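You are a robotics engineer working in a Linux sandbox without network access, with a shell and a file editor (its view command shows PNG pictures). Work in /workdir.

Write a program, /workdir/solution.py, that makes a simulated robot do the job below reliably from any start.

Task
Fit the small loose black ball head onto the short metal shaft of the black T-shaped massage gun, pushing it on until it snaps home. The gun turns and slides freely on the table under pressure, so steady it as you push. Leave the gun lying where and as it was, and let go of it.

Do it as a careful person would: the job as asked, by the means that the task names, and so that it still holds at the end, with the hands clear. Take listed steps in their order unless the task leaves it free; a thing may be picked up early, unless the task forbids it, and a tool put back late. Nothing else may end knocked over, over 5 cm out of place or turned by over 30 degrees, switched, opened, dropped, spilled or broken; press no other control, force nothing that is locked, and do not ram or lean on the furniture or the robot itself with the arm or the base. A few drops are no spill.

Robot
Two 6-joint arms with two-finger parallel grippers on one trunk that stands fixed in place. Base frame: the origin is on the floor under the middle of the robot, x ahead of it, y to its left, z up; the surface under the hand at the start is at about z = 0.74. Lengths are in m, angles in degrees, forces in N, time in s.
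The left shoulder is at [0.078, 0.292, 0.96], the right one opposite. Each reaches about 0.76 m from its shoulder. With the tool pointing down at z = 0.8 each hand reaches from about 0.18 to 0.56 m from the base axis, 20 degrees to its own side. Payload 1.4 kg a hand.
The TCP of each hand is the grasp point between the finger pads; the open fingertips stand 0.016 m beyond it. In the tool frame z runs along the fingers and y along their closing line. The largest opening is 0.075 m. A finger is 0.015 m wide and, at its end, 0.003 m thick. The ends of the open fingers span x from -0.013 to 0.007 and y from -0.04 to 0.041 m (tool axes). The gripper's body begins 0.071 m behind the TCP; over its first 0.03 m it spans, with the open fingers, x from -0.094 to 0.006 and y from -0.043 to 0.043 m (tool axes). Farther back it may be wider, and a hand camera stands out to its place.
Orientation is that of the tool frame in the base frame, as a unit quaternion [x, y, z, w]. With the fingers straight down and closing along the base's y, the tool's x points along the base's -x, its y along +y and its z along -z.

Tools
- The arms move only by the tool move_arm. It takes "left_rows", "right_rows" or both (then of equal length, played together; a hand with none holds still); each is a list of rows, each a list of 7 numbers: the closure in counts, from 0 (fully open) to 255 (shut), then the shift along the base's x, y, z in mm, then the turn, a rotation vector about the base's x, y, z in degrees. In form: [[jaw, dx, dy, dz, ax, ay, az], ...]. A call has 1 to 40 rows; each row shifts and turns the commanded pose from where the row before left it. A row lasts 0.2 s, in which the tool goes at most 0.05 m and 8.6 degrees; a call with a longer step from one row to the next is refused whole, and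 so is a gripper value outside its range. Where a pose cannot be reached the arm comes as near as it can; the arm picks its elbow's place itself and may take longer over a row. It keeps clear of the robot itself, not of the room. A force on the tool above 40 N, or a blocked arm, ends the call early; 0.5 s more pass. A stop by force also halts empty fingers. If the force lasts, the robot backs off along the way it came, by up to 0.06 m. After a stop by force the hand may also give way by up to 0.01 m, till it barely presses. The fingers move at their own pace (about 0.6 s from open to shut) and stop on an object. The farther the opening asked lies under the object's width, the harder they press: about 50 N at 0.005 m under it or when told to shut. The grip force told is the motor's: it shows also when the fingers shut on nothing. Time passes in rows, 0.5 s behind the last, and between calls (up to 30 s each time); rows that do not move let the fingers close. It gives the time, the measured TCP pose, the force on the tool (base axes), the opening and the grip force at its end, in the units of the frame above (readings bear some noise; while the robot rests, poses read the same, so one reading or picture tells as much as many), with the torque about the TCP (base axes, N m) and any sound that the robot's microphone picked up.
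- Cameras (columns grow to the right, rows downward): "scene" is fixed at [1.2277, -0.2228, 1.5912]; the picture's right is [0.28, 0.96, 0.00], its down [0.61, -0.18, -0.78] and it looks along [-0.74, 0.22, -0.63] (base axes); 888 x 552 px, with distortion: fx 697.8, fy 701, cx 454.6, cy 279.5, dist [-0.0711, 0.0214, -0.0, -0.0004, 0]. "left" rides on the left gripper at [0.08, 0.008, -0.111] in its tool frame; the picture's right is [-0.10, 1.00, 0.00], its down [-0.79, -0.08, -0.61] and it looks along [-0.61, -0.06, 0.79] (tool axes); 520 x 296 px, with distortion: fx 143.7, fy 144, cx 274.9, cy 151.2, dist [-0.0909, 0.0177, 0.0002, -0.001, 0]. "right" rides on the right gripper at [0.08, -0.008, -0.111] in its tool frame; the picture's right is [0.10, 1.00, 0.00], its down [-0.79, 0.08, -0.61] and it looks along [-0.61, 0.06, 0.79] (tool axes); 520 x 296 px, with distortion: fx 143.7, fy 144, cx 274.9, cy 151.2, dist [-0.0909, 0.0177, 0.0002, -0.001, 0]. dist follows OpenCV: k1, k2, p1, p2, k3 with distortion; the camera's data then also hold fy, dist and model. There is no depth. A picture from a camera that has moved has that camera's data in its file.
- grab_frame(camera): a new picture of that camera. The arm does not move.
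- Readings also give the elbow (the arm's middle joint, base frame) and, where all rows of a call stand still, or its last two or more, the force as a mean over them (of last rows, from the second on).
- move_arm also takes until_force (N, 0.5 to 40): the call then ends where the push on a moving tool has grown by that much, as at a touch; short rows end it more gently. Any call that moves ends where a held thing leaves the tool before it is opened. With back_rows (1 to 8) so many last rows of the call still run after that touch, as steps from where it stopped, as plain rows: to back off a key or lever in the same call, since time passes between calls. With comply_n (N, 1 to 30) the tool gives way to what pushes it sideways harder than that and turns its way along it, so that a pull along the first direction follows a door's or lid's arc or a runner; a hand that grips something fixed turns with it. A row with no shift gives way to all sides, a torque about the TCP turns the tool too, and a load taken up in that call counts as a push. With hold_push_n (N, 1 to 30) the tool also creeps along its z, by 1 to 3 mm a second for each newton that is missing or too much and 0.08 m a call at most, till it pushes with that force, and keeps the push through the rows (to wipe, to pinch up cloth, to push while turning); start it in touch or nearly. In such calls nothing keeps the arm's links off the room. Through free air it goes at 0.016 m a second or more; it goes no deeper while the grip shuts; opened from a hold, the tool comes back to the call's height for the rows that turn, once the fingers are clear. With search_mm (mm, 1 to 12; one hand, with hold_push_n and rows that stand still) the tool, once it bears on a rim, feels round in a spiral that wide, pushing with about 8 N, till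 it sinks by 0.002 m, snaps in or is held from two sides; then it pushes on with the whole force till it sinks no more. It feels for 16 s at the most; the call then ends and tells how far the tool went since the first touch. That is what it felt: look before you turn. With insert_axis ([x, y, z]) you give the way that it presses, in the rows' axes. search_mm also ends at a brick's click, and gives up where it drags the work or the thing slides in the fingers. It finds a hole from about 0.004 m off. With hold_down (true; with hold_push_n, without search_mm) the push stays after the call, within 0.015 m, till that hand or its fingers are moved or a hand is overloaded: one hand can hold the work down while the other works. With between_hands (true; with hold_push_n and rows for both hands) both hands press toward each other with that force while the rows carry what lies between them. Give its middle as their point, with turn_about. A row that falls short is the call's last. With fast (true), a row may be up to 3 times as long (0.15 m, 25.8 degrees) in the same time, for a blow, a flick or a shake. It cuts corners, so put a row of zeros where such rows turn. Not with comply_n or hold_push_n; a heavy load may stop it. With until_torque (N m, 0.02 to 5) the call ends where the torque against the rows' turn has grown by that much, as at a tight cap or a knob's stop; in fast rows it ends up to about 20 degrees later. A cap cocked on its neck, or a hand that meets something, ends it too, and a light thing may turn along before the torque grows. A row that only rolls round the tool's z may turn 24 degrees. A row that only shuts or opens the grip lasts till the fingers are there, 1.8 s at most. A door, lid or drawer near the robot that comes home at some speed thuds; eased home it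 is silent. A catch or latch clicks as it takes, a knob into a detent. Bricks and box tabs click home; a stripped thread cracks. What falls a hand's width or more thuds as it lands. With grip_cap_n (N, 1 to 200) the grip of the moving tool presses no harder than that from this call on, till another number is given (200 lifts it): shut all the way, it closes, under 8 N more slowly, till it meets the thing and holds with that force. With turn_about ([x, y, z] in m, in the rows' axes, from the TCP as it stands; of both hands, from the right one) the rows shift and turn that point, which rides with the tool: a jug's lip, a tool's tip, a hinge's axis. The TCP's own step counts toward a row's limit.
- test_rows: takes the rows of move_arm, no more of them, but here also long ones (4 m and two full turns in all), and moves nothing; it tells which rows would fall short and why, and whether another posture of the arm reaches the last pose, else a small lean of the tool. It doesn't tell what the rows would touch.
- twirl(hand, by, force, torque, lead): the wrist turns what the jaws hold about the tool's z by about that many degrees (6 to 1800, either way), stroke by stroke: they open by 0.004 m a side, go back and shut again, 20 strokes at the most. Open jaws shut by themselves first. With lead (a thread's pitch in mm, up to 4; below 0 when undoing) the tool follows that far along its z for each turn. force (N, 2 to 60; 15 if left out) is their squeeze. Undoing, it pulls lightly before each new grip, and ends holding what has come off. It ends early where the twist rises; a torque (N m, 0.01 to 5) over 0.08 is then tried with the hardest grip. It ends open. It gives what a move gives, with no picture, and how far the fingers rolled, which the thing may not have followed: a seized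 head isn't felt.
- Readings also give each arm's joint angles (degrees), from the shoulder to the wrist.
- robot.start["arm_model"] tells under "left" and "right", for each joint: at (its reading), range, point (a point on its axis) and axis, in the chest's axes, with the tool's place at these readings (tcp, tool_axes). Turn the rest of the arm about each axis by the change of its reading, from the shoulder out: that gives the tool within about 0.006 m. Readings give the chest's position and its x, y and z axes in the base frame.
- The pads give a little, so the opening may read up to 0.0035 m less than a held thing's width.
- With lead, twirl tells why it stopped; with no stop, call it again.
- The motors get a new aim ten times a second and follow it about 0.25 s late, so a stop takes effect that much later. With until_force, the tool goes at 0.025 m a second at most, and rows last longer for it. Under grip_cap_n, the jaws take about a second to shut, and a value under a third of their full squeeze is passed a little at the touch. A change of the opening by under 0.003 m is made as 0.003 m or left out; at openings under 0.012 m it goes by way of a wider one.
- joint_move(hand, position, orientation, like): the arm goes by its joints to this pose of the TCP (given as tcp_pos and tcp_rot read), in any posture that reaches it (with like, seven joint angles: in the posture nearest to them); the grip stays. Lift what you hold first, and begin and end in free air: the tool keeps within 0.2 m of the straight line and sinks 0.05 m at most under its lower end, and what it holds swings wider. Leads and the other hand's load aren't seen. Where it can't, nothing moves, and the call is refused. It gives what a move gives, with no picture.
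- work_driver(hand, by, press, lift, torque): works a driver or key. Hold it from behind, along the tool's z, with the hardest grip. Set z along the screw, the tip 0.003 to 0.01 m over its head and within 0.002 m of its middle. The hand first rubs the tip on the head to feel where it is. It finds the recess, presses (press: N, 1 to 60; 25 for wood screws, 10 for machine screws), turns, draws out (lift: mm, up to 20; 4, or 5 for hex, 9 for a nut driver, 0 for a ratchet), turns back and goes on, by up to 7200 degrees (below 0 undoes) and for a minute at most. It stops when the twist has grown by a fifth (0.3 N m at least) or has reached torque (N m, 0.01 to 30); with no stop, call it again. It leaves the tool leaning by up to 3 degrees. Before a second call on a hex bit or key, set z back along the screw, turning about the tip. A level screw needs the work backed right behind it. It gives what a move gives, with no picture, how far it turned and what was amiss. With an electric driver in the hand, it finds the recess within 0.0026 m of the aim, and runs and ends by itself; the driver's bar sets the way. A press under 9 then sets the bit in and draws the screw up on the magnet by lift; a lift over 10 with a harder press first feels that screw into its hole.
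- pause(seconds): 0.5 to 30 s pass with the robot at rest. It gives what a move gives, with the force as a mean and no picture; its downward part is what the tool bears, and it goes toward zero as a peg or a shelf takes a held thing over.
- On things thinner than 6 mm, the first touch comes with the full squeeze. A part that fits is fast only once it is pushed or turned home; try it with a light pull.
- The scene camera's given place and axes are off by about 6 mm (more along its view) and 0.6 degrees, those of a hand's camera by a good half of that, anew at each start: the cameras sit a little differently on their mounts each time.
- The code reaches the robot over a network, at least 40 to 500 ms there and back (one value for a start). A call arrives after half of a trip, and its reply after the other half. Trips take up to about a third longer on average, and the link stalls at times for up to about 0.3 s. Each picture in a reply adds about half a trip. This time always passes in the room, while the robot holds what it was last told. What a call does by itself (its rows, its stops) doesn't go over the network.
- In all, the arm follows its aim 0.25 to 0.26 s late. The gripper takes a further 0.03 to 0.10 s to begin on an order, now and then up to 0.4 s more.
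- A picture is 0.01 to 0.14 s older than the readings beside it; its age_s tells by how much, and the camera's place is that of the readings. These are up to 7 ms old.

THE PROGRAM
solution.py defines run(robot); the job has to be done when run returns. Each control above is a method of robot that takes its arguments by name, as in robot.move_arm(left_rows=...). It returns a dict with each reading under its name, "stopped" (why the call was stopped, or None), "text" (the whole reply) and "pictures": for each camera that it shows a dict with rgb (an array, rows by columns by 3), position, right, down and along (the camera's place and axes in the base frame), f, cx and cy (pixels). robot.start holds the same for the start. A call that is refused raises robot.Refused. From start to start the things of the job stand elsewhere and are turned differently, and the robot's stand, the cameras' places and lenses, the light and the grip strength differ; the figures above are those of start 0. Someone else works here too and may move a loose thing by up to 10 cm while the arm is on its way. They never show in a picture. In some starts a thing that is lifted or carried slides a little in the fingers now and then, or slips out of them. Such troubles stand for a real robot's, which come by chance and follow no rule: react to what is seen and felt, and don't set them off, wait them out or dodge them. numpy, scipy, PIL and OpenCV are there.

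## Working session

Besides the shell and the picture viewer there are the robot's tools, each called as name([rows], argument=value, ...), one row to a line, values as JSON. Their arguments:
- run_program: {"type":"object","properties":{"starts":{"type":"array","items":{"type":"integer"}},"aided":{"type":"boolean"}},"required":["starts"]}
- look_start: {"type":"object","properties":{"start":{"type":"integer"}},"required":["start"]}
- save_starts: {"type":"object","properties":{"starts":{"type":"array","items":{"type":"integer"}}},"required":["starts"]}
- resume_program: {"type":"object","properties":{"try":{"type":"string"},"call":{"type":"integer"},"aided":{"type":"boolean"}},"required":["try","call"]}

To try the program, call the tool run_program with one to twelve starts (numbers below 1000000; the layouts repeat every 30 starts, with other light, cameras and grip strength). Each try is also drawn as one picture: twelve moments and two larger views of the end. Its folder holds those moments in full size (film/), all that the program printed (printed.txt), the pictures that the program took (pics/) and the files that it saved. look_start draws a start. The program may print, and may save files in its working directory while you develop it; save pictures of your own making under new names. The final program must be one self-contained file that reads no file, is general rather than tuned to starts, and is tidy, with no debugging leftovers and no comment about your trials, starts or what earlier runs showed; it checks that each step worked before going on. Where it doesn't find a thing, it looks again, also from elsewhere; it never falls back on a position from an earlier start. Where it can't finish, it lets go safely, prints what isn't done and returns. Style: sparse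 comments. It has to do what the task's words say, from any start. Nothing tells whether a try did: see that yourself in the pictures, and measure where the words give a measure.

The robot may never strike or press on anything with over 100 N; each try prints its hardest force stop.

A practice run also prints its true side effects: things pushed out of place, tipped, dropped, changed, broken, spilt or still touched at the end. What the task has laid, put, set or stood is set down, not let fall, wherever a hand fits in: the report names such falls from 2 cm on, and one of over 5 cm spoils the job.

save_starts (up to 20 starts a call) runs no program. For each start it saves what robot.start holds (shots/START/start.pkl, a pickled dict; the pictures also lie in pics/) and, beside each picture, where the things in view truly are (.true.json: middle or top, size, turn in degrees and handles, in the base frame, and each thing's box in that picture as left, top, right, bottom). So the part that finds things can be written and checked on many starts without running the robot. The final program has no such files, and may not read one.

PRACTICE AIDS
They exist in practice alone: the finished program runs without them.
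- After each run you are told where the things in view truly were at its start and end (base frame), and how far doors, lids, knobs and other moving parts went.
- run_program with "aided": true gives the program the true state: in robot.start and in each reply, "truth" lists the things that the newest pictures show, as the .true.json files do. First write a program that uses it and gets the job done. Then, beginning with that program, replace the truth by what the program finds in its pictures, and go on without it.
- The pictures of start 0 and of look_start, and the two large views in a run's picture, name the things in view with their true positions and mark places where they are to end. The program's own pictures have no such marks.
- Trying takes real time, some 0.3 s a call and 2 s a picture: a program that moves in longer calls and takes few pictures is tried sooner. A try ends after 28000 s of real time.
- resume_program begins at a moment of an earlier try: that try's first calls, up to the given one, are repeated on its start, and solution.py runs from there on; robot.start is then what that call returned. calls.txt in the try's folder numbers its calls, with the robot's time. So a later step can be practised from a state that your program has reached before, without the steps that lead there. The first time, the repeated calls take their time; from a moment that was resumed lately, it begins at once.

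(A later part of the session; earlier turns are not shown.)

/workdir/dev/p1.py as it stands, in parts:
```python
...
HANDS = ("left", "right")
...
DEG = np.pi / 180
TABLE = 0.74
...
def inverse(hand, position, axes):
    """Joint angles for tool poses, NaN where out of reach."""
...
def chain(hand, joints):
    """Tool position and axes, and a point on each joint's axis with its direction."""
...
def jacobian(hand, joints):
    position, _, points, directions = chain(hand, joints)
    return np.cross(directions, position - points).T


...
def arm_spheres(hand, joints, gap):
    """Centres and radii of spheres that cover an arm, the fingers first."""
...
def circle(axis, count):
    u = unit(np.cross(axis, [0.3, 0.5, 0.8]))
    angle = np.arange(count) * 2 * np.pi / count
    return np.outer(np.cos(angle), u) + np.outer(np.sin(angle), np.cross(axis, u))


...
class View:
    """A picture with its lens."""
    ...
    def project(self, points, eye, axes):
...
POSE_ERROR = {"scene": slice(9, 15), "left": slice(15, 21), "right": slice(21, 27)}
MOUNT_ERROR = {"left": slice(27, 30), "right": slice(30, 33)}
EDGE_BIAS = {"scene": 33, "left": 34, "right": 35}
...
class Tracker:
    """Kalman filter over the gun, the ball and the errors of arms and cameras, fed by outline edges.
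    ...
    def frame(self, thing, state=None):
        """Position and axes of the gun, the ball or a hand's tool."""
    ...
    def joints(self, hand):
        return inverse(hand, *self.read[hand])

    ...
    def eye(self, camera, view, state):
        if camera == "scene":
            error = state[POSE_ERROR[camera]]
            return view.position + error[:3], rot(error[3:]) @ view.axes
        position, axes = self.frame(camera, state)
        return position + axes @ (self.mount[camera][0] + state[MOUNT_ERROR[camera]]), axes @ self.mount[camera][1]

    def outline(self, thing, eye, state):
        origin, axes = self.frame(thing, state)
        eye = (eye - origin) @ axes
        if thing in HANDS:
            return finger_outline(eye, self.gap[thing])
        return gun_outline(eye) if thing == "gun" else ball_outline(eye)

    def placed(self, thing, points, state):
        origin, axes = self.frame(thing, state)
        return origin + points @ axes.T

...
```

```bash
cd /workdir; grep -n -B12 -A5 "trouble in" runs/034_start0/log.txt | cut -c1-240 | head -50; ls runs/034_start8 runs/034_start8/film
```

```text
37-   27  34.8 move l1 p[ 497.   165.6  814.7] F[ 6.8 -1.8 -0.7] g75.0 true[-269.5 -274.3   38. ] t1 
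38-L  28 left  sh c2 g96/100 l98/100 est[-268.1 -272.9   45.5] true[-269.5 -274.3   38. ] tilt1/1 dg[-1.1 -0.9  0.2]-0.4 db[-2.3  0.7  0.4]
39-   29  36.3 move l2 p[ 506.4  160.6  809. ] F[ 3.7 -1.6 -0.1] g75.0 true[-269.5 -274.3   38. ] t1 
40-   30  37.4 move l2 p[ 501.4  161.1  795.6] F[ 3.5 -0.3  0.6] g75.0 true[-269.5 -274.3   39. ] t1 
41-L  31 left  sh c3 g96/100 l98/100 est[-268.2 -272.9   45.5] true[-269.5 -274.3   39. ] tilt1/1 dg[-0.9 -1.1  0.1]-0.4 db[-2.4  0.6 -0.5]
42-   32  39.1 move l3 p[ 502.1  160.7  769.6] F[-11.7   3.4   1.8] g75.0 true[-270.4 -273.8   39. ] t1 
43-   33  40.2 move l1 p[ 501.6  159.9  766.6] F[ 5.8 -3.  -0.3] g75.0 true[-270.4 -273.8   39. ] t1 
44-L  34 left  sh c1 g91/100 l100/100 est[-268.2 -272.8   45.5] true[-270.4 -273.8   39. ] tilt1/1 dg[-1.  -1.2  0.1]-0.4 db[-1.6  0.7 -0.5]
45-   35  42.0 move l1 p[ 500.6  159.8  765.9] F[-1.   0.1  1.7] g36.4 true[-271.8 -274.3   39. ] t1 
46-L  36 left  sh c0 g67/72 est[-269.4 -272.4   46. ] true[-271.8 -274.3   39. ] tilt1/1 dg[-1.6 -1.5  0.2]-0.3 db[-1.6  0.7 -0.4]
47-# slide_gun 0.012
48-# step_aside right
49:## trouble in step_aside no clear way for the left arm
50:## trouble in slide_gun no clear way for the left arm
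51:## trouble in hold_gun no clear way for the left arm
52-# back_off
53-   37  44.9 move r2 p[ 414.  -136.6  817.1] F[ 1.3 -1.3 -2.4] g25.3 true[-271.8 -274.3   54. ] t1 
54-# fit_ball
55:## trouble in fit_ball a place is out of the right hand's reach
56-# back_off
57-   38  45.9 move r1 p[ 413.4 -136.7  820.2] F[ 0.  -0.7 -1.6] g25.3 true[-272.7 -273.8   57. ] t1 
58-# fit_ball
59:## trouble in fit_ball a place is out of the right hand's reach
60-# back_off
61-   39  46.8 move r1 p[ 413.4 -136.6  820.2] F[ 0.3 -1.1 -2.4] g25.3 true[-272.7 -273.8   57. ] t1 
62-# fit_ball
63:## trouble in fit_ball a place is out of the right hand's reach
64-# back_off
65-   40  47.7 move r1 p[ 413.5 -136.5  820.3] F[ 0.5 -0.7 -2.3] g25.3 true[-272.7 -273.8   58. ] t1 
66-# give_up
67-# leave_gun
68-# slide_gun 0.005
runs/034_start8:
calls.txt
events.pkl
film
film.png
log.txt
pics
printed.txt
solution.py

runs/034_start8/film:
00_0s.png
01_18s.png
02_35s.png
03_46s.png
04_59s.png
05_75s.png
06_93s.png
07_99s.png
08_113s.png
09_121s.png
10_145s.png
11_147s.png
```

View /workdir/runs/034_start8/film/01_18s.png

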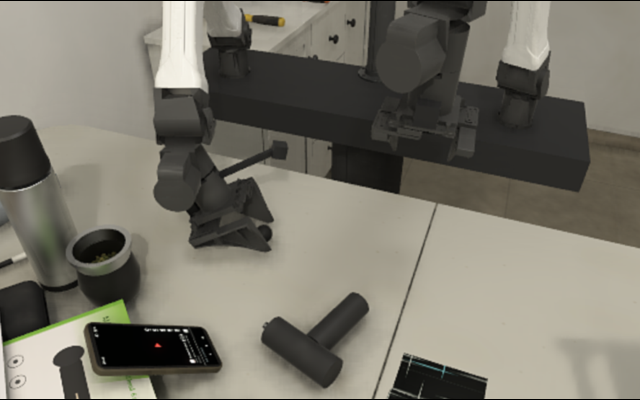

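```bash
cd /workdir; ls runs/034_start8/pics | head -30; python3 -c "
import json
for t in json.load(open('shots/8/pics/000_scene.true.json'))['things'] if isinstance(json.load(open('shots/8/pics/000_scene.true.json')),dict) else json.load(open('shots/8/pics/000_scene.true.json')): print(t)"; cat dev/t2.py; cat dev/t1.py
```

```text
000_left.json
000_left.png
000_right.json
000_right.png
000_scene.json
000_scene.png
003_right.json
003_right.png
005_right.json
005_right.png
010_right.json
010_right.png
020_right.json
020_right.png
031_right.json
031_right.png
041_right.json
041_right.png
051_right.json
051_right.png
053_scene.json
053_scene.png
055_right.json
055_right.png
057_right.json
057_right.png
061_right.json
061_right.png
071_right.json
071_right.png
{'name': 'massage gun', 'centre': [0.57, 0.1, 0.76], 'size': [0.118, 0.136, 0.042], 'yaw': -109.0, 'tilt': 1, 'foot_top_z': [0.737, 0.782], 'box': [362, 404, 512, 537]}
{'name': 'ball head', 'centre': [0.42, -0.06, 0.755], 'size': [0.03, 0.03, 0.03], 'yaw': -90.0, 'tilt': 0, 'foot_top_z': [0.74, 0.77], 'box': [353, 310, 378, 336]}
{'name': 'flat side panel', 'centre': [0.665, 0.269, 0.74], 'corners': [[0.772, 0.211, 0.74], [0.774, 0.323, 0.74], [0.559, 0.327, 0.74], [0.557, 0.215, 0.74]], 'top_z': 0.74, 'own_corners': [[0.559, 0.327, 0.74], [0.557, 0.215, 0.74], [0.772, 0.211, 0.74], [0.774, 0.323, 0.74]], 'lies_open': 1.0, 'box': [544, 487, 677, 569]}
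{'name': 'mate cup', 'centre': [0.608, -0.217, 0.788], 'size': [0.088, 0.088, 0.097], 'yaw': -90.0, 'tilt': 0, 'foot_top_z': [0.74, 0.837], 'box': [91, 310, 197, 425]}
{'name': 'flask cup', 'centre': [0.608, -0.315, 0.972], 'size': [0.073, 0.071, 0.066], 'yaw': -70.0, 'tilt': 0, 'foot_top_z': [0.939, 1.005], 'box': [-5, 158, 71, 258]}
{'name': 'vacuum flask', 'centre': [0.608, -0.315, 0.857], 'size': [0.076, 0.076, 0.235], 'yaw': -70.0, 'tilt': 0, 'foot_top_z': [0.74, 0.975], 'box': [-4, 227, 109, 405]}
{'name': 'flat side panel', 'centre': [0.726, 0.261, 0.741], 'corners': [[0.837, 0.31, 0.74], [0.622, 0.323, 0.741], [0.615, 0.212, 0.741], [0.83, 0.198, 0.74]], 'top_z': 0.741, 'own_corners': [[0.622, 0.323, 0.741], [0.615, 0.212, 0.741], [0.83, 0.198, 0.74], [0.837, 0.31, 0.74]], 'lies_open': 1.0, 'box': [529, 536, 625, 569]}
{'name': 'phone', 'centre': [0.697, -0.07, 0.79], 'size': [0.078, 0.165, 0.01], 'yaw': -130.0, 'tilt': 34, 'foot_top_z': [0.74, 0.84], 'box': [116, 445, 308, 523]}
import sys,pickle,json,time; sys.path.insert(0,'dev')
import p1; exec(open('dev/p1.py').read()+open('dev/p2.py').read())
np.set_printoptions(precision=0,suppress=True,linewidth=200)
def desc(R):
    hd=np.degrees(np.arctan2(-R[0,1],R[1,1])) ; hd=(hd+180)%360
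    return f'{hd:3.0f}/{np.degrees(np.arcsin(-R[2,0])):3.0f}/{np.degrees(np.arcsin(R[2,1])):3.0f}'
def show(k,p):
    o=f"{p['cost']:.2f} {p['carrier'][0]} hold {p['hold'][0][:2]*1000} {desc(p['hold'][1])} fit {desc(p['fit'])} pick {desc(p['pick'])}"
    if p['place']:
        f=k.frame('gun'); o+=f" slide {(p['place'][0]+p['place'][1]@GUN_MIDDLE-k.state[:3])[:2]*1000} {rotvec(p['place'][1]@f[1].T)[2]/DEG:.0f}"
    return o
if __name__=='__main__':
  for s in map(int,sys.argv[1:]) if sys.argv[1:] else range(30):
    k,cl,T=pickle.load(open(f'dev/trk{s}.pkl','rb')); P=Planner(k,cl); t0=time.time()
    try: print(f"{s:2d} {k.state[:2]*100} yaw{T['massage gun']['yaw']:5.0f}",show(k,P.plan()),f'{time.time()-t0:.1f}s')
    except Trouble as e: print(s,e)
import sys,pickle,json,time; sys.path.insert(0,'dev')
from p1 import *
import kin
np.set_printoptions(precision=1,suppress=True,linewidth=200)
q=np.array([.3,.5,1.5,.4,.3,-.7]); print(abs(kin.fk('left',q)[0]-forward('left',q)[0]).max(),abs(inverse('left',*forward('left',q))-q).max())
ims=[]
for s in map(int,sys.argv[1:]) if sys.argv[1:] else range(30):
    d=pickle.load(open(f'shots/{s}/start.pkl','rb')); T={x['name']:x for x in json.load(open(f'shots/{s}/pics/000_scene.true.json'))['things']}
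    g=T['massage gun']; G=turn(g['yaw']*DEG); t=np.array(g['centre'])+G@[.046,.047,.001]; b=np.array(T['ball head']['centre'])
    t0=time.time(); k=Tracker(d); o=f'{s:2d}'
    for h in HANDS: k.calibrate(h,d['pictures'][h])
    for c in('scene','left','right'):
        r=k.see(c,d['pictures'][c]); o+=f" {r['gun'][0]}{r['ball'][0]}"
    f=k.frame('gun'); print(o,'gun',(f[0]-t)*1000,f"{np.degrees(rotvec(f[1]@G.T))[2]:.1f}",'ball',(k.frame('ball')[0]-b)*1000,'rel',(k.ball_on_gun()-(b-t)@G)*1000,f'{time.time()-t0:.0f}s')
    pickle.dump((k,k.clutter(d['pictures']),T),open(f'dev/trk{s}.pkl','wb'))
```

```bash
cd /workdir; cat dev/replay.py; sed -n 70,140p runs/034_start8/log.txt | cut -c1-200
```

```text
"""replay.py [-v] RUNGLOB... : feed recorded events to the tracker in p1.py"""
import sys,pickle,glob,time,os,numpy as np
os.environ['OMP_NUM_THREADS']='1'
exec(open(os.environ.get('P1','/workdir/dev/p1.py')).read())
np.set_printoptions(precision=1,suppress=True,linewidth=250,sign=' ')
_fit=Tracker.fit
def fit(s,*a):
    r=_fit(s,*a); s.last=r[2:]; return r
Tracker.fit=fit
V='-v' in sys.argv; N=[int(a[2:]) for a in sys.argv if a.startswith('-n')]
for d in [d for p in sys.argv[1:] if p[0]!='-' for d in sorted(glob.glob(f'/workdir/runs/{p}'))]:
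    st,EV=pickle.load(open(d+'/events.pkl','rb')); k=Tracker(st); E=[]; t0=time.time(); miss=0; ns=0
    for name,a,T,n,g in EV:
        if N and n>N[0]: break
        if name=='follow' and n==0: continue
        if name in('see','follow'): k.gripped=set(g)
        k.last=(0,{}); r=getattr(k,name)(*a)
        if name=='see' and 'massage gun' in T and 'ball head' in T:
            gn,b=T['massage gun'],T['ball head']; G=turn(gn['yaw']*DEG); t=np.array(gn['centre'])+G@[.046,.047,.001]
            true=(np.array(b['centre'])-t)@G*1000; e=k.ball_on_gun()*1000-true; f=k.frame('gun'); ns+=1
            miss+=sum(v=='missing' for v in r.values())
            if k.carrier==a[0] and size(true-[28,0,0])<30 and 'gun' in g: E.append(e)
            if V: print(f"{n:3d} {a[0][:5]:5s} {r['gun'][0]}{r['ball'][0]} c{k.last[0]:.0f}",' '.join(f'{t[0]}{v[0]*100:.0f}/{v[1]*100:.0f}' for t,v in k.last[1].items()),f'true{true} err{e} dg{(f[0]-t)*1000}{np.degrees(rotvec(f[1]@G.T))[2]:.1f}')
    E=np.array(E).reshape(-1,3)
    print(os.path.basename(d),f'n{len(E)} missing{miss}',*(['mean',E.mean(0),'max',abs(E).max(0)] if len(E) else []),f'{(time.time()-t0)/ns:.2f}s')
   55  58.0 move r1 p[389.4 -63.3 766.8] F[-3.9 -0.5  6. ] g74.9 true[ 171.4 -156.2   -7. ] t41 
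   56  59.0 move r1 p[389.6 -63.6 766.3] F[-3.2 -1.4  6.4] g74.9 true[ 171.4 -156.2   -7. ] t41 
   57  60.0 move r1 p[389.5 -63.4 766.2] F[-5.1 -2.7  5.4] g74.9 true[ 171.4 -156.2   -7. ] t41 
   58  60.9 move r1 p[389.2 -62.8 766.3] F[-3.2 -3.   6.2] g74.9 true[ 171.4 -156.2   -7. ] t41 
   59  61.9 move r1 p[389.5 -62.9 766.2] F[-1.  -2.7  6.9] g74.9 true[ 171.4 -156.2   -7. ] t41 
   60  62.8 move r1 p[390.1 -64.  765.9] F[ 0.5 -2.2  8. ] g74.9 true[ 171.4 -156.2   -7. ] t41 
L  61 right hs c13 b100/100 r98/100 est[ 172.5 -156.     2.1] true[ 171.4 -156.2   -7. ] tilt41/1 dg[ 1.4  0.5 -0.4]-1.0 db[-0.6  3.   0.8]
   62  64.2 move r1 p[390.8 -64.8 765.6] F[-2.9 -1.4  8. ] g74.9 true[ 171.4 -156.2   -7. ] t41 
   63  65.2 move r1 p[391.2 -65.3 765.6] F[-6.6 -1.2  8.9] g74.9 true[ 171.4 -156.2   -7. ] t41 
   64  66.1 move r1 p[391.6 -65.4 765.7] F[-3.2  0.3  9.1] g74.9 true[ 171.4 -156.2   -7. ] t41 
   65  67.0 move r1 p[391.5 -65.6 765.3] F[-13.   -2.2  10.2] g74.9 true[ 171.4 -156.2   -7. ] t41 
   66  68.0 move r1 p[391.8 -66.2 765.5] F[-8.6 -0.9  9.8] g74.9 true[ 171.4 -156.2   -7. ] t41 
   67  69.0 move r1 p[392.1 -66.2 765.4] F[-13.   -2.3  10.2] g74.9 true[ 171.4 -156.2   -7. ] t41 
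   68  69.9 move r1 p[392.9 -66.  765.1] F[-12.3  -1.6   9.9] g74.9 true[ 171.4 -156.2   -7. ] t41 
   69  70.8 move r1 p[393.7 -66.1 764.9] F[-10.3  -0.4  11.1] g74.9 true[ 171.4 -156.2   -7. ] t41 
L  70 right hs c14 b100/100 r100/100 est[ 172.5 -155.9    2. ] true[ 171.4 -156.2   -7. ] tilt41/1 dg[ 1.9  0.1 -0.3]-1.0 db[-0.   2.4  0.8]
   71  72.3 move r1 p[394.3 -66.8 764.8] F[-14.4  -0.7  11.2] g74.9 true[ 171.4 -156.2   -7. ] t41 
   72  73.2 move r1 p[395.7 -67.2 764.9] F[-11.6   0.9  11.9] g74.9 true[ 171.4 -156.2   -7. ] t41 
   73  74.2 move r1 p[395.8 -67.4 765. ] F[-10.5   1.4  11.9] g74.9 true[ 171.4 -156.2   -7. ] t41 
   74  75.1 move r1 p[396.1 -67.6 765.1] F[-11.9   0.2   9.5] g74.9 true[ 171.4 -156.2   -7. ] t41 
   75  76.1 move r1 p[398.5 -68.6 765. ] F[-12.6   1.1  12.5] g74.9 true[ 171.4 -156.2   -7. ] t41 
   76  77.0 move r1 p[398.5 -68.7 764.9] F[-13.2   1.1  12. ] g74.9 true[ 171.4 -156.2   -7. ] t41 
   77  77.9 move r1 p[398.7 -68.6 765. ] F[-10.9   1.3  12.4] g74.9 true[ 171.4 -156.2   -7. ] t41 
   78  78.9 move r1 p[398.6 -68.6 764.9] F[-13.3   0.7  13. ] g74.9 true[ 171.4 -156.2   -7. ] t41 
L  79 right hs c2 b100/100 r93/100 est[ 172.5 -155.9    2. ] true[ 171.4 -156.2   -7. ] tilt41/1 dg[ 2.1 -0.2 -0.3]-1.0 db[ 0.1  2.2  0.8]
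   80  80.4 move r1 p[399.4 -68.8 765. ] F[-6.6  3.  12.4] g74.9 true[ 171.4 -156.2   -7. ] t41 
   81  81.4 move r1 p[399.2 -69.  764.6] F[-12.9   1.5  13.1] g74.9 true[ 171.4 -156.2   -7. ] t41 
   82  82.3 move r1 p[399.3 -69.1 764.7] F[-14.    1.7  12.3] g74.9 true[ 171.4 -156.2   -7. ] t41 
   83  83.2 move r1 p[399.8 -69.4 764.6] F[-13.8   1.9  13.5] g74.9 true[ 171.4 -156.2   -7. ] t41 
   84  84.2 move r1 p[399.7 -69.5 764.6] F[-16.6   0.6  13.7] g74.9 true[ 171.4 -156.2   -7. ] t41 
   85  85.1 move r1 p[400.  -69.4 764.7] F[-9.6  2.4 13.4] g74.9 true[ 171.4 -156.2   -7. ] t41 
L  86 right hs c1 b100/100 r91/100 est[ 172.5 -155.9    2. ] true[ 171.4 -156.2   -7. ] tilt41/1 dg[ 2.2 -0.3 -0.3]-1.0 db[ 0.3  2.   0.8]
   87  86.6 move r1 p[400.2 -69.9 764.7] F[-13.6   2.3  13.2] g74.9 true[ 171.4 -156.2   -7. ] t41 
   88  87.6 move r1 p[400.2 -69.6 764.9] F[-11.3   3.   12.8] g74.9 true[ 171.4 -156.2   -7. ] t41 
   89  88.5 move r1 p[400.8 -70.1 765. ] F[-13.1   2.6  12.3] g74.9 true[ 171.4 -156.2   -7. ] t41 
L  90 right hs c1 b100/100 r91/100 est[ 172.5 -155.9    2. ] true[ 171.4 -156.2   -7. ] tilt41/1 dg[ 2.3 -0.4 -0.3]-1.0 db[ 0.4  1.9  0.8]
   91  90.8 move r1 p[414.4 -81.4 765. ] F[-11.8  -0.8  14.8] g24.8 true[ 174.1 -142.5   -6. ] t43 
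   92  92.5 move r5 p[489.9 -98.4 807.1] F[-0.1  0.  -2.7] g24.8 true[166.  -60.7  27. ] t58 
L  93 right ss c62 g35/43 b42/54 est[175.4 -50.4  27.8] true[166.  -60.7  28. ] tilt58/1 dg[  3.1  10.6   0.3]-4.5 db[-2.2  7.4 -0.6]
# hold_gun
# locate gun
L  94 scene ss c8 g98/100 b48/48 est[166.9 -60.5  29.6] true[166.  -60.7  28. ] tilt58/1 dg[ 2.1  0.9  0.1]-0.9 db[-0.8  2.   0.1]
# plan 3.08 carrier right hold [-60.8 -73.8] 265/40/-6 fit 176/-27/-0 pick 110/-27/-0 slide[-158  -57   40] 0.3s
# close_in left gun [ 0.  0.  6.] [ 2.5  1.5  2.5]
   95  96.8 move l10 p[ 554.9  121.7  830.7] F[-2.1  0.1  2.1] g74.9 true[116.8  -0.9  28. ] t58 
L  96 left  ss c4 g66/84 b44/46 l57/100 est[ 115.     6.7   27.1] true[ 112.8    2.8   28. ] tilt58/1 dg[ 0.6  0.5  0.1]-2.8 db[-2.4 -0.7 -0.7]
   97  98.4 move l1 p[ 554.9  121.8  830.6] F[-1.  -0.2  1.7] g74.9 true[ 112.8    2.8   28. ] t58 
# locate gun
L  98 scene ss c5 g97/100 b40/40 est[ 112.9    4.9   28.5] true[ 112.8    2.8   28. ] tilt58/1 dg[ 0.9 -0.2  0. ]-1.6 db[-0.7  0.4  0.8]
# plan 2.73 carrier right hold [-60.8 -70.5] 269/5/-8 fit 212/-27/-0 pick 110/-27/-0  0.4s
# close_in left gun [ 0.  0.  6.] [ 2.5  1.5  2.5]
   99 101.5 move l7 p[ 500.    92.7  830.3] F[-7.5  3.1  0.3] g74.9 true[ 112.8    2.8   28. ] t58 
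L 100 left  ss c5 g69/87 b46/46 l68/68 est[ 112.7    5.1   28.7] true[ 112.8    2.8   28. ] tilt58/1 dg[ 0.  -1.1  0. ]-1.6 db[-1.3 -0.4  1. ]
  101 103.2 move l1 p[ 497.5   87.1  827.9] F[ 5.7 -1.   1.2] g74.9 true[ 112.8    2.8   28. ] t58 
L 102 left  ss c1 g67/84 b46/46 l68/68 est[ 113.     5.3   28.8] true[ 112.8    2.8   28. ] tilt58/1 dg[ 0.  -1.1  0. ]-1.6 db[-1.2 -0.8  1.1]
  103 105.1 move l3 p[ 495.7   86.9  795.1] F[ 6.4 -1.9  0.4] g74.9 true[ 112.8    2.8   29. ] t58 
L 104 left  ss c0 g60/77 b44/46 l73/84 est[ 112.9    5.4   28.9] true[ 112.8    2.8   29. ] tilt58/1 dg[-0.  -1.2  0. ]-1.6 db[-1.2 -0.7  0.2]
  105 107.0 move l3 p[ 493.2   87.2  764.8] F[-1.4 -0.1  1.1] g74.9 true[ 112.8    2.8   29. ] t58 
  106 108.0 move l1 p[ 495.2   86.3  764.6] F[ 5.1 -0.6  0. ] g74.9 true[ 112.4    3.7   29. ] t58 
L 107 left  ss c1 g47/71 b29/35 l96/100 est[ 112.9    5.4   28.8] true[ 112.4    3.7   29. ] tilt58/1 dg[-0.1 -1.   0. ]-1.6 db[-2.3 -0.7  0.1]
  108 109.9 move l1 p[ 495.9   86.2  762.9] F[-1.6  1.1  0.3] g36.7 true[ 111.5    6.5   29. ] t58 
L 109 left  ss c2 g30/35 b40/44 est[ 113.3    4.8   29.4] true[ 111.5    6.5   29. ] tilt58/1 dg[ 1.3 -0.5 -0.3]-0.4 db[-2.3 -0.7  0.3]
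# fit_ball
  110 112.2 move r5 p[525.6 -49.3 807.9] F[-7.6 -2.4  2.2] g24.8 true[ 53.9  17.3  31. ] t41 
L 111 left  sh c0 g32/35 est[ 52.7  12.7  31.9] true[ 53.9  17.3  31. ] tilt41/1 dg[ 1.3 -0.5 -0.3]-0.4 db[-3.2  3.1  1. ]
L 112 right ss c6 g26/42 b42/52 est[ 56.1  18.6  29.5] true[ 53.9  17.3  31. ] tilt41/1 dg[ 0.5  0.4 -0.3]-0.6 db[-0.3 -1.8 -1.3]
L 113 scene ss c4 g49/61 b35/35 est[ 55.5  17.1  30.2] true[ 53.9  17.3  31. ] tilt41/1 dg[ 0.2  0.2 -0.1]-0.7 db[-1.8 -0.7 -0.2]
# bring_ball [ 20.   0.  22.] [ 5.  5.  5.] ['right']
  114 114.6 move r2 p[512.5 -36.4 789.7] F[ 6.   1.  -1.3] g24.8 true[47.9 -0.1 11. ] t40 
  115 115.7 move r1 p[510.5 -34.8 794.2] F[-6.2 -0.9  0.5] g24.8 true[45.7 -4.5 16. ] t39 
  116 116.6 move r1 p[514.2 -33.3 801.6] F[-5.6 -2.   0.8] g24.8 true[41.2 -2.2 24. ] t40 
```

```bash
cd /workdir; python3 -c "
from PIL import Image
a=Image.open('runs/034_start8/film/02_35s.png').crop((130,110,330,280)).resize((800,680),Image.LANCZOS)
b=Image.open('runs/034_start8/pics/020_right.png').crop((130,60,420,296)); b=b.resize((int(290*680/236),680),Image.LANCZOS)
c=Image.new('RGB',(800+b.width,680)); c.paste(a,(0,0)); c.paste(b,(800,0)); c.point(lambda v:int(255*(v/255)**0.6)).save('dev/v.png')"
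```

```text
(no output)
```

View /workdir/dev/v.png

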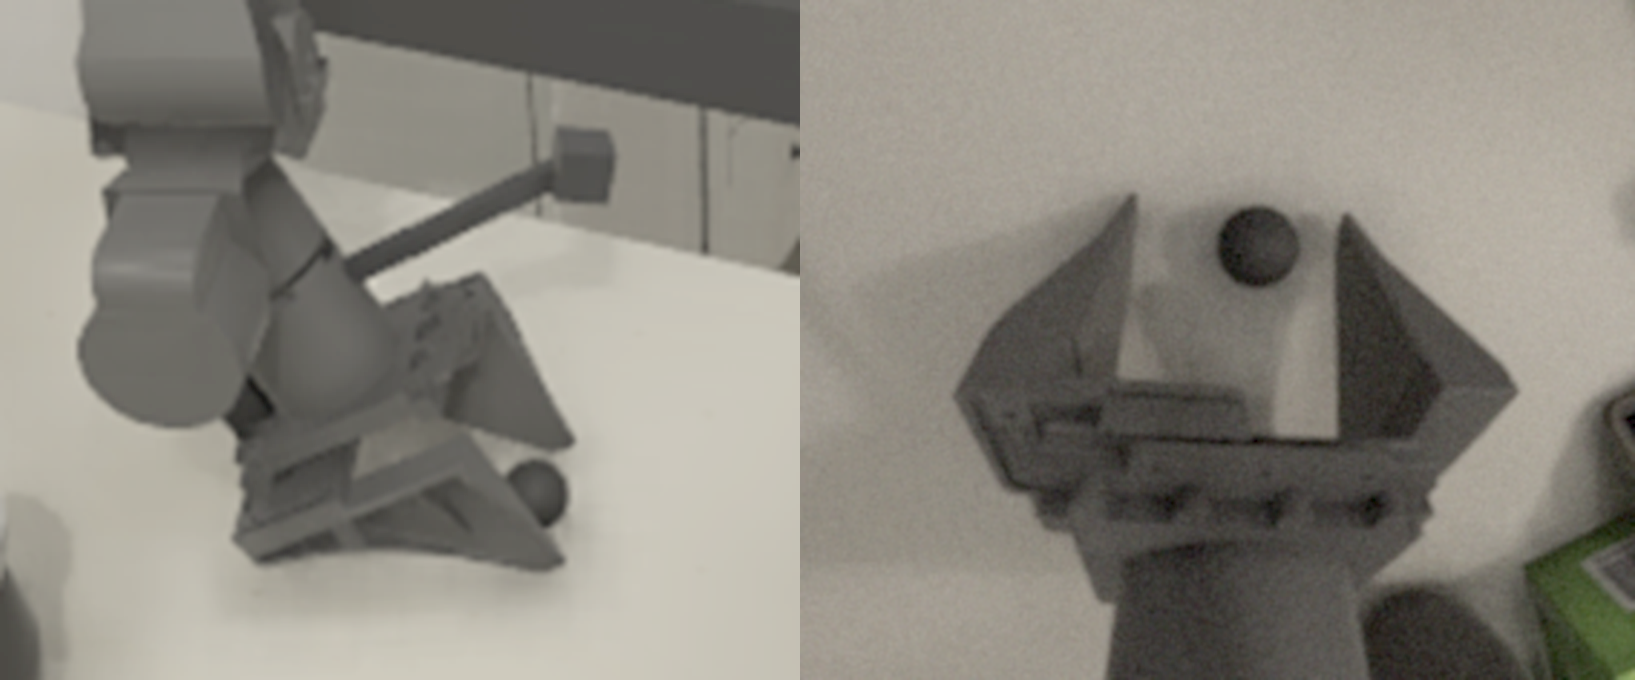

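```bash
cd /workdir; cat > dev/t7.py <<'E'
import sys,pickle,numpy as np
exec(open('/workdir/dev/p1.py').read())
np.set_printoptions(precision=1,suppress=True,linewidth=250,sign=' ')
st,EV=pickle.load(open('runs/034_start8/events.pkl','rb')); k=Tracker(st)
for name,a,T,n,g in EV:
    if n>62: break
    if name=='follow' and n==0: continue
    getattr(k,name)(*a)
    if name=='follow' and n in(7,9,10,11,13,16,20,25,30,36,53,55,60):
        r=a[0]; p,R=k.frame('right'); F=np.array(r['right_wrist_force']); M=np.array(r['right_ft_torque'])
        c,rad=arm_spheres('right',k.joints('right'),.075); c=k.placed('right',(c-k.read['right'][0])@k.read['right'][1],k.state)
        print(n,'F',F@R,'M',M@R*1000,'r',np.cross(F,M)@R/(F@F)*1000,'est z',round(p[2]*1000,1),'up',R[2]*57.3,'ball',(k.frame('ball')[0]-p)@R*1000,'low',((c[:,2]-rad-TABLE)*1000)[:20].round())
E
python3 dev/t7.py
```

```text
7 F [ 0.6  1.  -2. ] M [ 37.2  70.8  33.2] r [ 32.5 -17.6   1.1] est z 790.2 up [ 26.9   1.5 -50.6] ball [-14.8  -1.   31.9] low [ 35.  43.  53.  66.  56.  83.  67.  52.  33.  41.  51.  64.  53.  80.  64.  49.  90.  88.  66.  65.]
9 F [ 2.7 -6.2 -3.9] M [ 123.6 -140.9   61.3] r [-15.2 -10.6   6.3] est z 766.2 up [ 28.3  -0.9 -49.8] ball [-4.2  5.6 10.2] low [  9.  17.  27.  39.  28.  55.  39.  23.  11.  18.  28.  41.  30.  57.  41.  24.  63.  64.  38.  39.]
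10 F [ 0.8 -0.9 -7.6] M [ 379.5 -116.3   43.8] r [-15.5 -48.9   4.3] est z 765.7 up [ 28.1  -1.1 -49.9] ball [-4.6  5.4  9.4] low [  9.  16.  26.  39.  28.  55.  39.  23.  10.  18.  28.  41.  30.  57.  41.  25.  63.  64.  38.  39.]
11 F [ 0.7  2.1 -8.3] M [515.6 -86.4 127.9] r [ -6.  -59.  -15.6] est z 765.5 up [ 27.8  -0.8 -50.1] ball [-4.7  5.2  9.2] low [  9.  16.  26.  39.  28.  55.  39.  23.  10.  18.  28.  40.  30.  57.  41.  25.  63.  64.  39.  39.]
13 F [  1.9  -4.5 -12.1] M [ 762.2 -101.7  201.1] r [-12.5 -56.6  18.9] est z 764.8 up [ 26.8  -0.6 -50.6] ball [-5.1  5.   8.1] low [  8.  16.  26.  39.  29.  55.  40.  25.   9.  17.  27.  40.  30.  57.  41.  26.  63.  64.  40.  41.]
16 F [  4.8 -10.5 -18.5] M [ 901.  -151.6  280. ] r [-12.1 -37.8  18.4] est z 764.1 up [ 27.6  -0.3 -50.2] ball [-3.6  4.8  8.1] low [  8.  15.  25.  38.  27.  54.  38.  22.   8.  16.  26.  39.  28.  55.  39.  23.  62.  62.  38.  38.]
20 F [  6.3 -11.7 -19.1] M [1033.1  -85.5  385.8] r [-11.4 -40.9  21.4] est z 762.1 up [ 27.1  -0.6 -50.5] ball [-4.3  6.   5.4] low [  5.  13.  23.  36.  26.  52.  37.  21.   6.  14.  24.  37.  27.  54.  38.  22.  60.  61.  37.  37.]
25 F [  6.2  -7.4 -21.2] M [1327.1   -2.5  490.6] r [ -6.8 -57.5  18.2] est z 761.8 up [ 25.8  -0.2 -51.2] ball [-3.6  4.6  5.6] low [  5.  13.  24.  37.  27.  54.  39.  24.   6.  14.  24.  37.  27.  54.  39.  24.  62.  62.  39.  39.]
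30 F [  9.4 -14.4 -23.9] M [1471.  -146.7  765.3] r [-16.8 -48.8  22.9] est z 760.5 up [ 27.8  -1.4 -50.1] ball [-1.7  5.2  5. ] low [  3.  11.  21.  33.  23.  50.  33.  17.   5.  13.  23.  36.  25.  52.  36.  20.  58.  59.  33.  34.]
36 F [ 11.7 -23.6 -20.8] M [ 1327.8     9.7   691.8] r [-14.3 -31.7  27.9] est z 760.5 up [ 27.5  -1.3 -50.3] ball [-4.2  5.9  3.6] low [  3.  11.  21.  34.  23.  50.  34.  18.   5.  13.  23.  36.  25.  52.  36.  21.  58.  59.  34.  35.]
53 F [ 3.  -4.6 -2.7] M [  62.2 -124.8   25.3] r [-12.1  -6.6  -2.6] est z 763.2 up [ 28.2  -0.7 -49.9] ball [-3.8  4.8  7.4] low [  6.  14.  24.  37.  26.  53.  36.  20.   7.  15.  25.  38.  27.  54.  38.  21.  60.  61.  36.  36.]
55 F [ 3.7 -3.9 -4.8] M [168.4 -75.3 106.2] r [-15.  -23.2   7.4] est z 762.6 up [ 27.9  -0.7 -50.1] ball [-3.8  4.3  6.7] low [  6.  14.  23.  36.  25.  52.  36.  20.   7.  15.  24.  37.  27.  54.  38.  21.  60.  61.  36.  36.]
60 F [ 1.9 -0.4 -8.1] M [ 574.8    3.3  280.9] r [ -1.2 -74.9   3.3] est z 761.7 up [ 27.5  -0.6 -50.2] ball [-2.6  3.8  6.4] low [  5.  13.  23.  35.  25.  52.  36.  20.   6.  14.  24.  36.  26.  53.  37.  21.  60.  60.  36.  36.]
```

```bash
cd /workdir; cat > dev/t8.py <<'E'
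import sys,pickle,glob,numpy as np
exec(open('/workdir/dev/p1.py').read())
np.set_printoptions(precision=2,suppress=True,linewidth=250,sign=' ')
A=[]
for d in sorted(glob.glob('runs/03*/events.pkl')):
    st,EV=pickle.load(open(d,'rb')); B=[]
    for name,a,T,n,g in EV:
        if name!='follow': continue
        r=a[0]
        for h in HANDS:
            p=np.array(r[h+'_tcp_pos']); R=Rotation.from_quat(r[h+'_tcp_rot']).as_matrix(); q=inverse(h,p,R)
            _,_,pts,dirs=chain(h,q); F=np.array(r[h+'_wrist_force']); M=np.array(r[h+'_ft_torque'])
            tau=jacobian(h,q).T@F+dirs@M
            if p[2]>0.785 and r[h+'_finger_gap']>.02: B.append(np.r_[tau,F])
            if d.startswith('runs/034_start8') and h=='right' and n in(7,9,10,11,13,16,53,54,55,56): print(n,tau,F,jacobian(h,q)[2])
    B=np.array(B); print(d[5:-11],len(B),B.min(0),B.max(0))
E
python3 dev/t8.py
```

```text
030_start15 31 [-0.58 -0.85 -1.02 -0.56 -0.42 -0.38 -7.5  -4.3  -2.7 ] [ 1.27  0.73  1.92  1.6   0.27  0.15  2.6   1.6   1.7 ]
031_start0 35 [ -1.14  -0.48  -1.25  -1.2   -0.55  -0.34 -10.8   -4.5   -1.8 ] [  1.4    1.63   3.55   3.29   0.65   0.37   5.7   11.2    3.1 ]
031_start1 39 [-0.8  -0.88 -1.34 -0.77 -0.54 -0.18 -4.6  -1.7  -3.6 ] [ 0.69  1.21  1.32  0.88  0.3   0.15  3.4   1.5   2.7 ]
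031_start18 30 [-0.47 -1.22 -2.23 -2.6  -0.48 -0.14 -7.4  -3.9  -3.6 ] [  0.83   1.06   1.99   1.84   0.34   0.24  11.3    7.6    1.9 ]
031_start22 16 [-0.67 -0.74 -0.55 -0.22 -0.45 -0.07 -4.9  -0.8  -3.2 ] [ 0.24  1.15  1.42  1.17  0.15  0.06  1.2   0.9   1.8 ]
031_start26 67 [-0.97 -1.67 -1.82 -1.02 -0.49 -0.25 -9.3  -3.4  -2.9 ] [ 0.4   1.7   2.81  2.19  0.34  0.2   4.3   4.7   2.4 ]
031_start4 40 [-0.64 -1.29 -1.75 -1.12 -0.7  -0.18 -2.1  -4.   -4.1 ] [ 0.46  1.27  1.42  0.74  0.22  0.1   4.5   5.6   3.5 ]
031_start7 14 [-0.44 -0.85 -0.96 -1.09 -0.26 -0.22 -0.6  -1.2  -2.5 ] [ 0.14  0.64  0.08  0.26  0.07  0.06  4.2   1.6   2.4 ]
031_start8 90 [-0.72 -1.31 -2.01 -1.04 -0.47 -0.14 -7.4  -1.3  -4.  ] [ 0.9   1.85  2.21  1.43  0.35  0.15  6.    2.    3.3 ]
034_start0 52 [-0.79 -0.78 -1.76 -1.63 -0.36 -0.34 -4.1  -3.6  -3.7 ] [ 0.89  1.49  1.58  0.95  0.48  0.32  6.8   4.2   2.3 ]
034_start15 35 [-0.37 -0.93 -1.48 -1.05 -0.49 -0.21 -3.7  -0.8  -3.8 ] [ 0.65  1.35  1.2   0.69  0.32  0.16  4.6   1.    2.3 ]
7 [-0.29 -0.94 -0.75 -0.2   0.23  0.1 ] [ 1.  -0.1  2.1] [ 0.   -0.4  -0.22 -0.03  0.11  0.01]
9 [ 0.86 -0.58  1.45  1.25  0.53 -0.2 ] [-5.9 -1.7  4.8] [ 0.   -0.39 -0.2  -0.02  0.12  0.  ]
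10 [-1.02 -2.31 -0.81  0.35  0.34  0.02] [ 0.3 -3.1  7.1] [ 0.   -0.39 -0.2  -0.02  0.12  0.  ]
11 [-1.52 -2.94 -1.9  -0.11  0.34  0.24] [ 3.3 -2.4  7.6] [ 0.   -0.39 -0.2  -0.02  0.12  0.  ]
13 [-1.04 -3.01 -0.02  1.37  0.73  0.04] [-2.6 -5.3 11.6] [ 0.   -0.4  -0.21 -0.02  0.11  0.  ]
16 [-0.67 -4.42  1.02  2.57  1.48 -0.12] [-8.1 -8.1 18.6] [ 0.   -0.4  -0.2  -0.02  0.11  0.01]
53 [ 1.02 -0.49  1.09  0.9   0.53 -0.17] [-4.7 -0.3  3.9] [ 0.   -0.37 -0.18 -0.02  0.12  0.  ]
54 [-0.59 -0.5   0.17  0.42  0.01  0.11] [-0.4 -2.   2.6] [ 0.   -0.37 -0.18 -0.01  0.12  0.  ]
55 [ 0.75 -1.27  0.57  0.87  0.76 -0.05] [-3.9 -0.5  6. ] [ 0.   -0.37 -0.18 -0.01  0.12  0.  ]
56 [ 0.25 -1.37  0.46  0.91  0.61  0.06] [-3.2 -1.4  6.4] [ 0.   -0.37 -0.18 -0.01  0.12  0.  ]
034_start8 116 [-1.57 -1.22 -2.29 -1.87 -0.58 -0.41 -7.6  -3.   -2.9 ] [ 1.2   1.72  1.97  1.93  0.56  0.27  7.5   3.1   2.5 ]
```

```bash
cd /workdir; cat > dev/t7.py <<'E'
import sys,pickle,numpy as np
exec(open('/workdir/dev/p1.py').read())
np.set_printoptions(precision=1,suppress=True,linewidth=250,sign=' ')
st,EV=pickle.load(open(f'runs/{sys.argv[1]}/events.pkl','rb')); k=Tracker(st); h=sys.argv[2]; show=list(map(int,sys.argv[4:])); ims=[]
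for name,a,T,n,g in EV:
    if n>int(sys.argv[3]): break
    if name=='follow' and n==0: continue
    if name in('see','follow'): k.gripped=set(g)
    getattr(k,name)(*a)
    if name=='see' and (a[0]==h or k.carrier==h):
        p,R=k.frame(h); e=k.state[POSE_ERROR[h]]; sd=np.sqrt(np.diag(k.cov))
        print(n,a[0][0],'err',e[:3]*1000,e[3:]/DEG,'sd',sd[POSE_ERROR[h]][:3]*1000,'mount',k.state[MOUNT_ERROR[h]]*1000,'bias %.2f'%k.state[EDGE_BIAS[h]],'ball',(k.frame('ball')[0]-p)@R*1000,'gun rp',k.state[3:5]/DEG, 'db',(k.frame('ball')[0]-T['ball head']['centre'])*1000 if T else '')
        if n in show and a[0]==h:
            v=View(a[1]); eye=k.eye(h,v,k.state); Z=4; im=cv2.resize((255*(v.rgb/255)**.6).astype(np.uint8),None,fx=Z,fy=Z,interpolation=cv2.INTER_CUBIC)
            for t in('gun','ball',h):
                for u in v.project(k.placed(t,k.outline(t,eye[0],k.state)[0],k.state),*eye): cv2.circle(im,tuple(np.rint((u+.5)*Z-.5).astype(int).tolist()),1,(255,0,0),-1)
            ims.append(im[:1000,300:1900])
if ims: cv2.imwrite('dev/v.png',np.vstack(ims)[...,::-1])
E
python3 dev/t7.py 034_start8 right 125 8 17 | awk 'NR<9||NR>15'
```

```text
0 r err [ 1.7 -2.3  4.6] [-6.4  1.3  1.3] sd [ 3.9  4.3  4.7] mount [-2.1 -7.9 -4.4] bias -0.39 ball [-156.3   20.6  211.7] gun rp [ 1.2 -0. ] db [-0.6  3.1 -0. ]
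2 r err [ 4.5 -2.8  1.8] [-0.3  8.   2. ] sd [ 3.3  3.3  1.4] mount [-2.1 -7.9 -4.2] bias -0.31 ball [-29.2   5.5  63. ] gun rp [ 1.4  0.1] db [-2.5  5.4  0. ]
4 r err [ 3.2 -4.2 -1.2] [-1.1  7.6  1.3] sd [ 3.2  3.3  1.2] mount [-2.1 -7.9 -4.2] bias -0.29 ball [-25.6   2.5  51.6] gun rp [ 1.5  0.3] db [-2.   5.4  0.1]
8 r err [ 1.2 -4.3 -2. ] [-1.   7.2  1.1] sd [ 3.2  3.3  1.1] mount [-2.1 -7.9 -4.1] bias -0.26 ball [-15.8   1.   30.4] gun rp [ 1.6  0.4] db [-1.4  4.9  0.2]
17 r err [-0.7 -2.9 -2.9] [-1.   7.   1.1] sd [ 3.2  3.3  1.1] mount [-2.1 -7.9 -4.1] bias -0.26 ball [-5.8  6.8  5.6] gun rp [ 1.7  0.4] db [-0.7  4.4  0.2]
26 r err [-2.5 -1.5 -2.8] [-1.   7.   1.1] sd [ 3.2  3.3  1. ] mount [-2.1 -7.9 -4.1] bias -0.26 ball [-6.   6.4  4.2] gun rp [ 1.7  0.4] db [-0.1  4.   0.2]
35 r err [-4.1  0.3 -2.5] [-1.1  7.   1.2] sd [ 3.2  3.3  1. ] mount [-2.1 -7.9 -4.1] bias -0.25 ball [-5.1  6.1  3.4] gun rp [ 1.7  0.4] db [ 0.4  3.3  0.2]
43 r err [-0.2 -0.6 -1.8] [-1.9  6.1  0.7] sd [ 3.3  3.3  1.2] mount [-2.1 -7.9 -4.1] bias -0.24 ball [-19.  -42.2  63. ] gun rp [ 1.8  0.5] db [-5.4  5.7  1. ]
90 r err [-4.5  1.3 -3.9] [-1.9  5.2  1. ] sd [ 3.1  3.2  0.9] mount [-2.1 -7.9 -4.2] bias -0.24 ball [-2.5  0.5  5.7] gun rp [ 2.2  0.6] db [ 0.4  1.9  0.8]
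93 r err [ -4.6   3.6 -11.5] [-1.2  5.9  0.7] sd [ 4.  4.  2.] mount [-2.1 -7.9 -4.1] bias -0.22 ball [ 3.5 -0.2  8.7] gun rp [ 1.2 -0.1] db [-2.2  7.4 -0.6]
94 s err [ -3.2  -1.8 -10.7] [-1.2  6.2  0.8] sd [ 3.3  3.1  1.7] mount [-2.1 -7.9 -4.1] bias -0.22 ball [ 3.4 -0.2  8.8] gun rp [ 1.5 -0. ] db [-0.8  2.   0.1]
96 l err [ -4.   -4.1 -11.7] [-1.1  6.   0.8] sd [ 3.1  2.9  1.3] mount [-2.1 -7.9 -4.1] bias -0.22 ball [ 3.4 -0.2  8.9] gun rp [ 1.2 -0. ] db [-2.4 -0.7 -0.7]
98 s err [ -2.6  -3.  -10.6] [-1.1  6.2  0.7] sd [ 2.9  2.8  1.1] mount [-2.1 -7.9 -4.1] bias -0.22 ball [ 3.5 -0.2  8.8] gun rp [ 1.3 -0.1] db [-0.7  0.4  0.8]
100 l err [ -3.4  -3.8 -10.6] [-1.1  6.2  0.7] sd [ 2.8  2.6  1.1] mount [-2.1 -7.9 -4.1] bias -0.22 ball [ 3.5 -0.2  8.8] gun rp [ 1.3 -0.1] db [-1.3 -0.4  1. ]
102 l err [ -3.4  -3.9 -10.7] [-1.1  6.2  0.7] sd [ 2.8  2.6  1.1] mount [-2.1 -7.9 -4.1] bias -0.22 ball [ 3.5 -0.2  8.8] gun rp [ 1.3 -0.1] db [-1.2 -0.8  1.1]
104 l err [ -3.5  -4.  -10.7] [-1.1  6.2  0.7] sd [ 2.8  2.6  1.1] mount [-2.1 -7.9 -4.1] bias -0.22 ball [ 3.5 -0.2  8.8] gun rp [ 1.3 -0.1] db [-1.2 -0.7  0.2]
107 l err [ -3.6  -3.9 -10.8] [-1.1  6.2  0.7] sd [ 2.8  2.6  1.1] mount [-2.1 -7.9 -4.1] bias -0.22 ball [ 3.5 -0.2  8.8] gun rp [ 1.3 -0.1] db [-2.3 -0.7  0.1]
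109 l err [ -3.7  -4.  -10.8] [-1.1  6.2  0.7] sd [ 2.8  2.6  1.1] mount [-2.1 -7.9 -4.1] bias -0.22 ball [ 3.5 -0.2  8.8] gun rp [ 1.1 -0.1] db [-2.3 -0.7  0.3]
111 l err [-2.7 -3.  -8. ] [-1.1  5.9  0.7] sd [ 3.9  3.8  3.4] mount [-2.1 -7.9 -4.1] bias -0.22 ball [ 3.5 -0.2  8.8] gun rp [ 1.1 -0.2] db [-3.2  3.1  1. ]
112 r err [  0.6  -7.7 -10.2] [-2.   5.6  1.1] sd [ 2.8  2.6  1.9] mount [-2.1 -7.9 -4.1] bias -0.22 ball [ 3.1 -0.2  9. ] gun rp [ 1.1 -0.1] db [-0.3 -1.8 -1.3]
113 s err [-0.9 -6.6 -9.4] [-3.3  4.5  0.5] sd [ 2.6  2.5  1.3] mount [-2.1 -7.9 -4.1] bias -0.23 ball [ 3.4 -0.3  8.6] gun rp [ 1.  -0.3] db [-1.8 -0.7 -0.2]
117 r err [-0.9 -6.3 -8.8] [-3.4  4.4  0.5] sd [ 2.9  2.8  1.9] mount [-2.1 -7.9 -4.1] bias -0.23 ball [ 3.3 -0.3  8.8] gun rp [ 1.  -0.3] db [-1.1 -3.5  1.8]
120 l err [-0.6 -6.  -8.6] [-3.4  4.4  0.5] sd [ 2.7  2.9  1.5] mount [-2.1 -7.9 -4.2] bias -0.23 ball [ 3.3 -0.3  8.8] gun rp [ 1.  -0.4] db [-1.3  0.   0.6]
121 r err [-0.9 -5.9 -8.5] [-3.5  4.3  0.5] sd [ 2.7  2.9  1.5] mount [-2.1 -7.9 -4.2] bias -0.24 ball [ 3.4  0.1  8.4] gun rp [ 1.  -0.4] db [-1.6  0.6  1.1]
122 s err [ 0.5 -6.6 -9.9] [-3.5  4.2  0.5] sd [ 2.6  2.5  1.1] mount [-2.1 -7.9 -4.2] bias -0.24 ball [ 3.3  0.2  8.6] gun rp [ 1.  -0.5] db [-0.2 -0.1 -0.4]
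```

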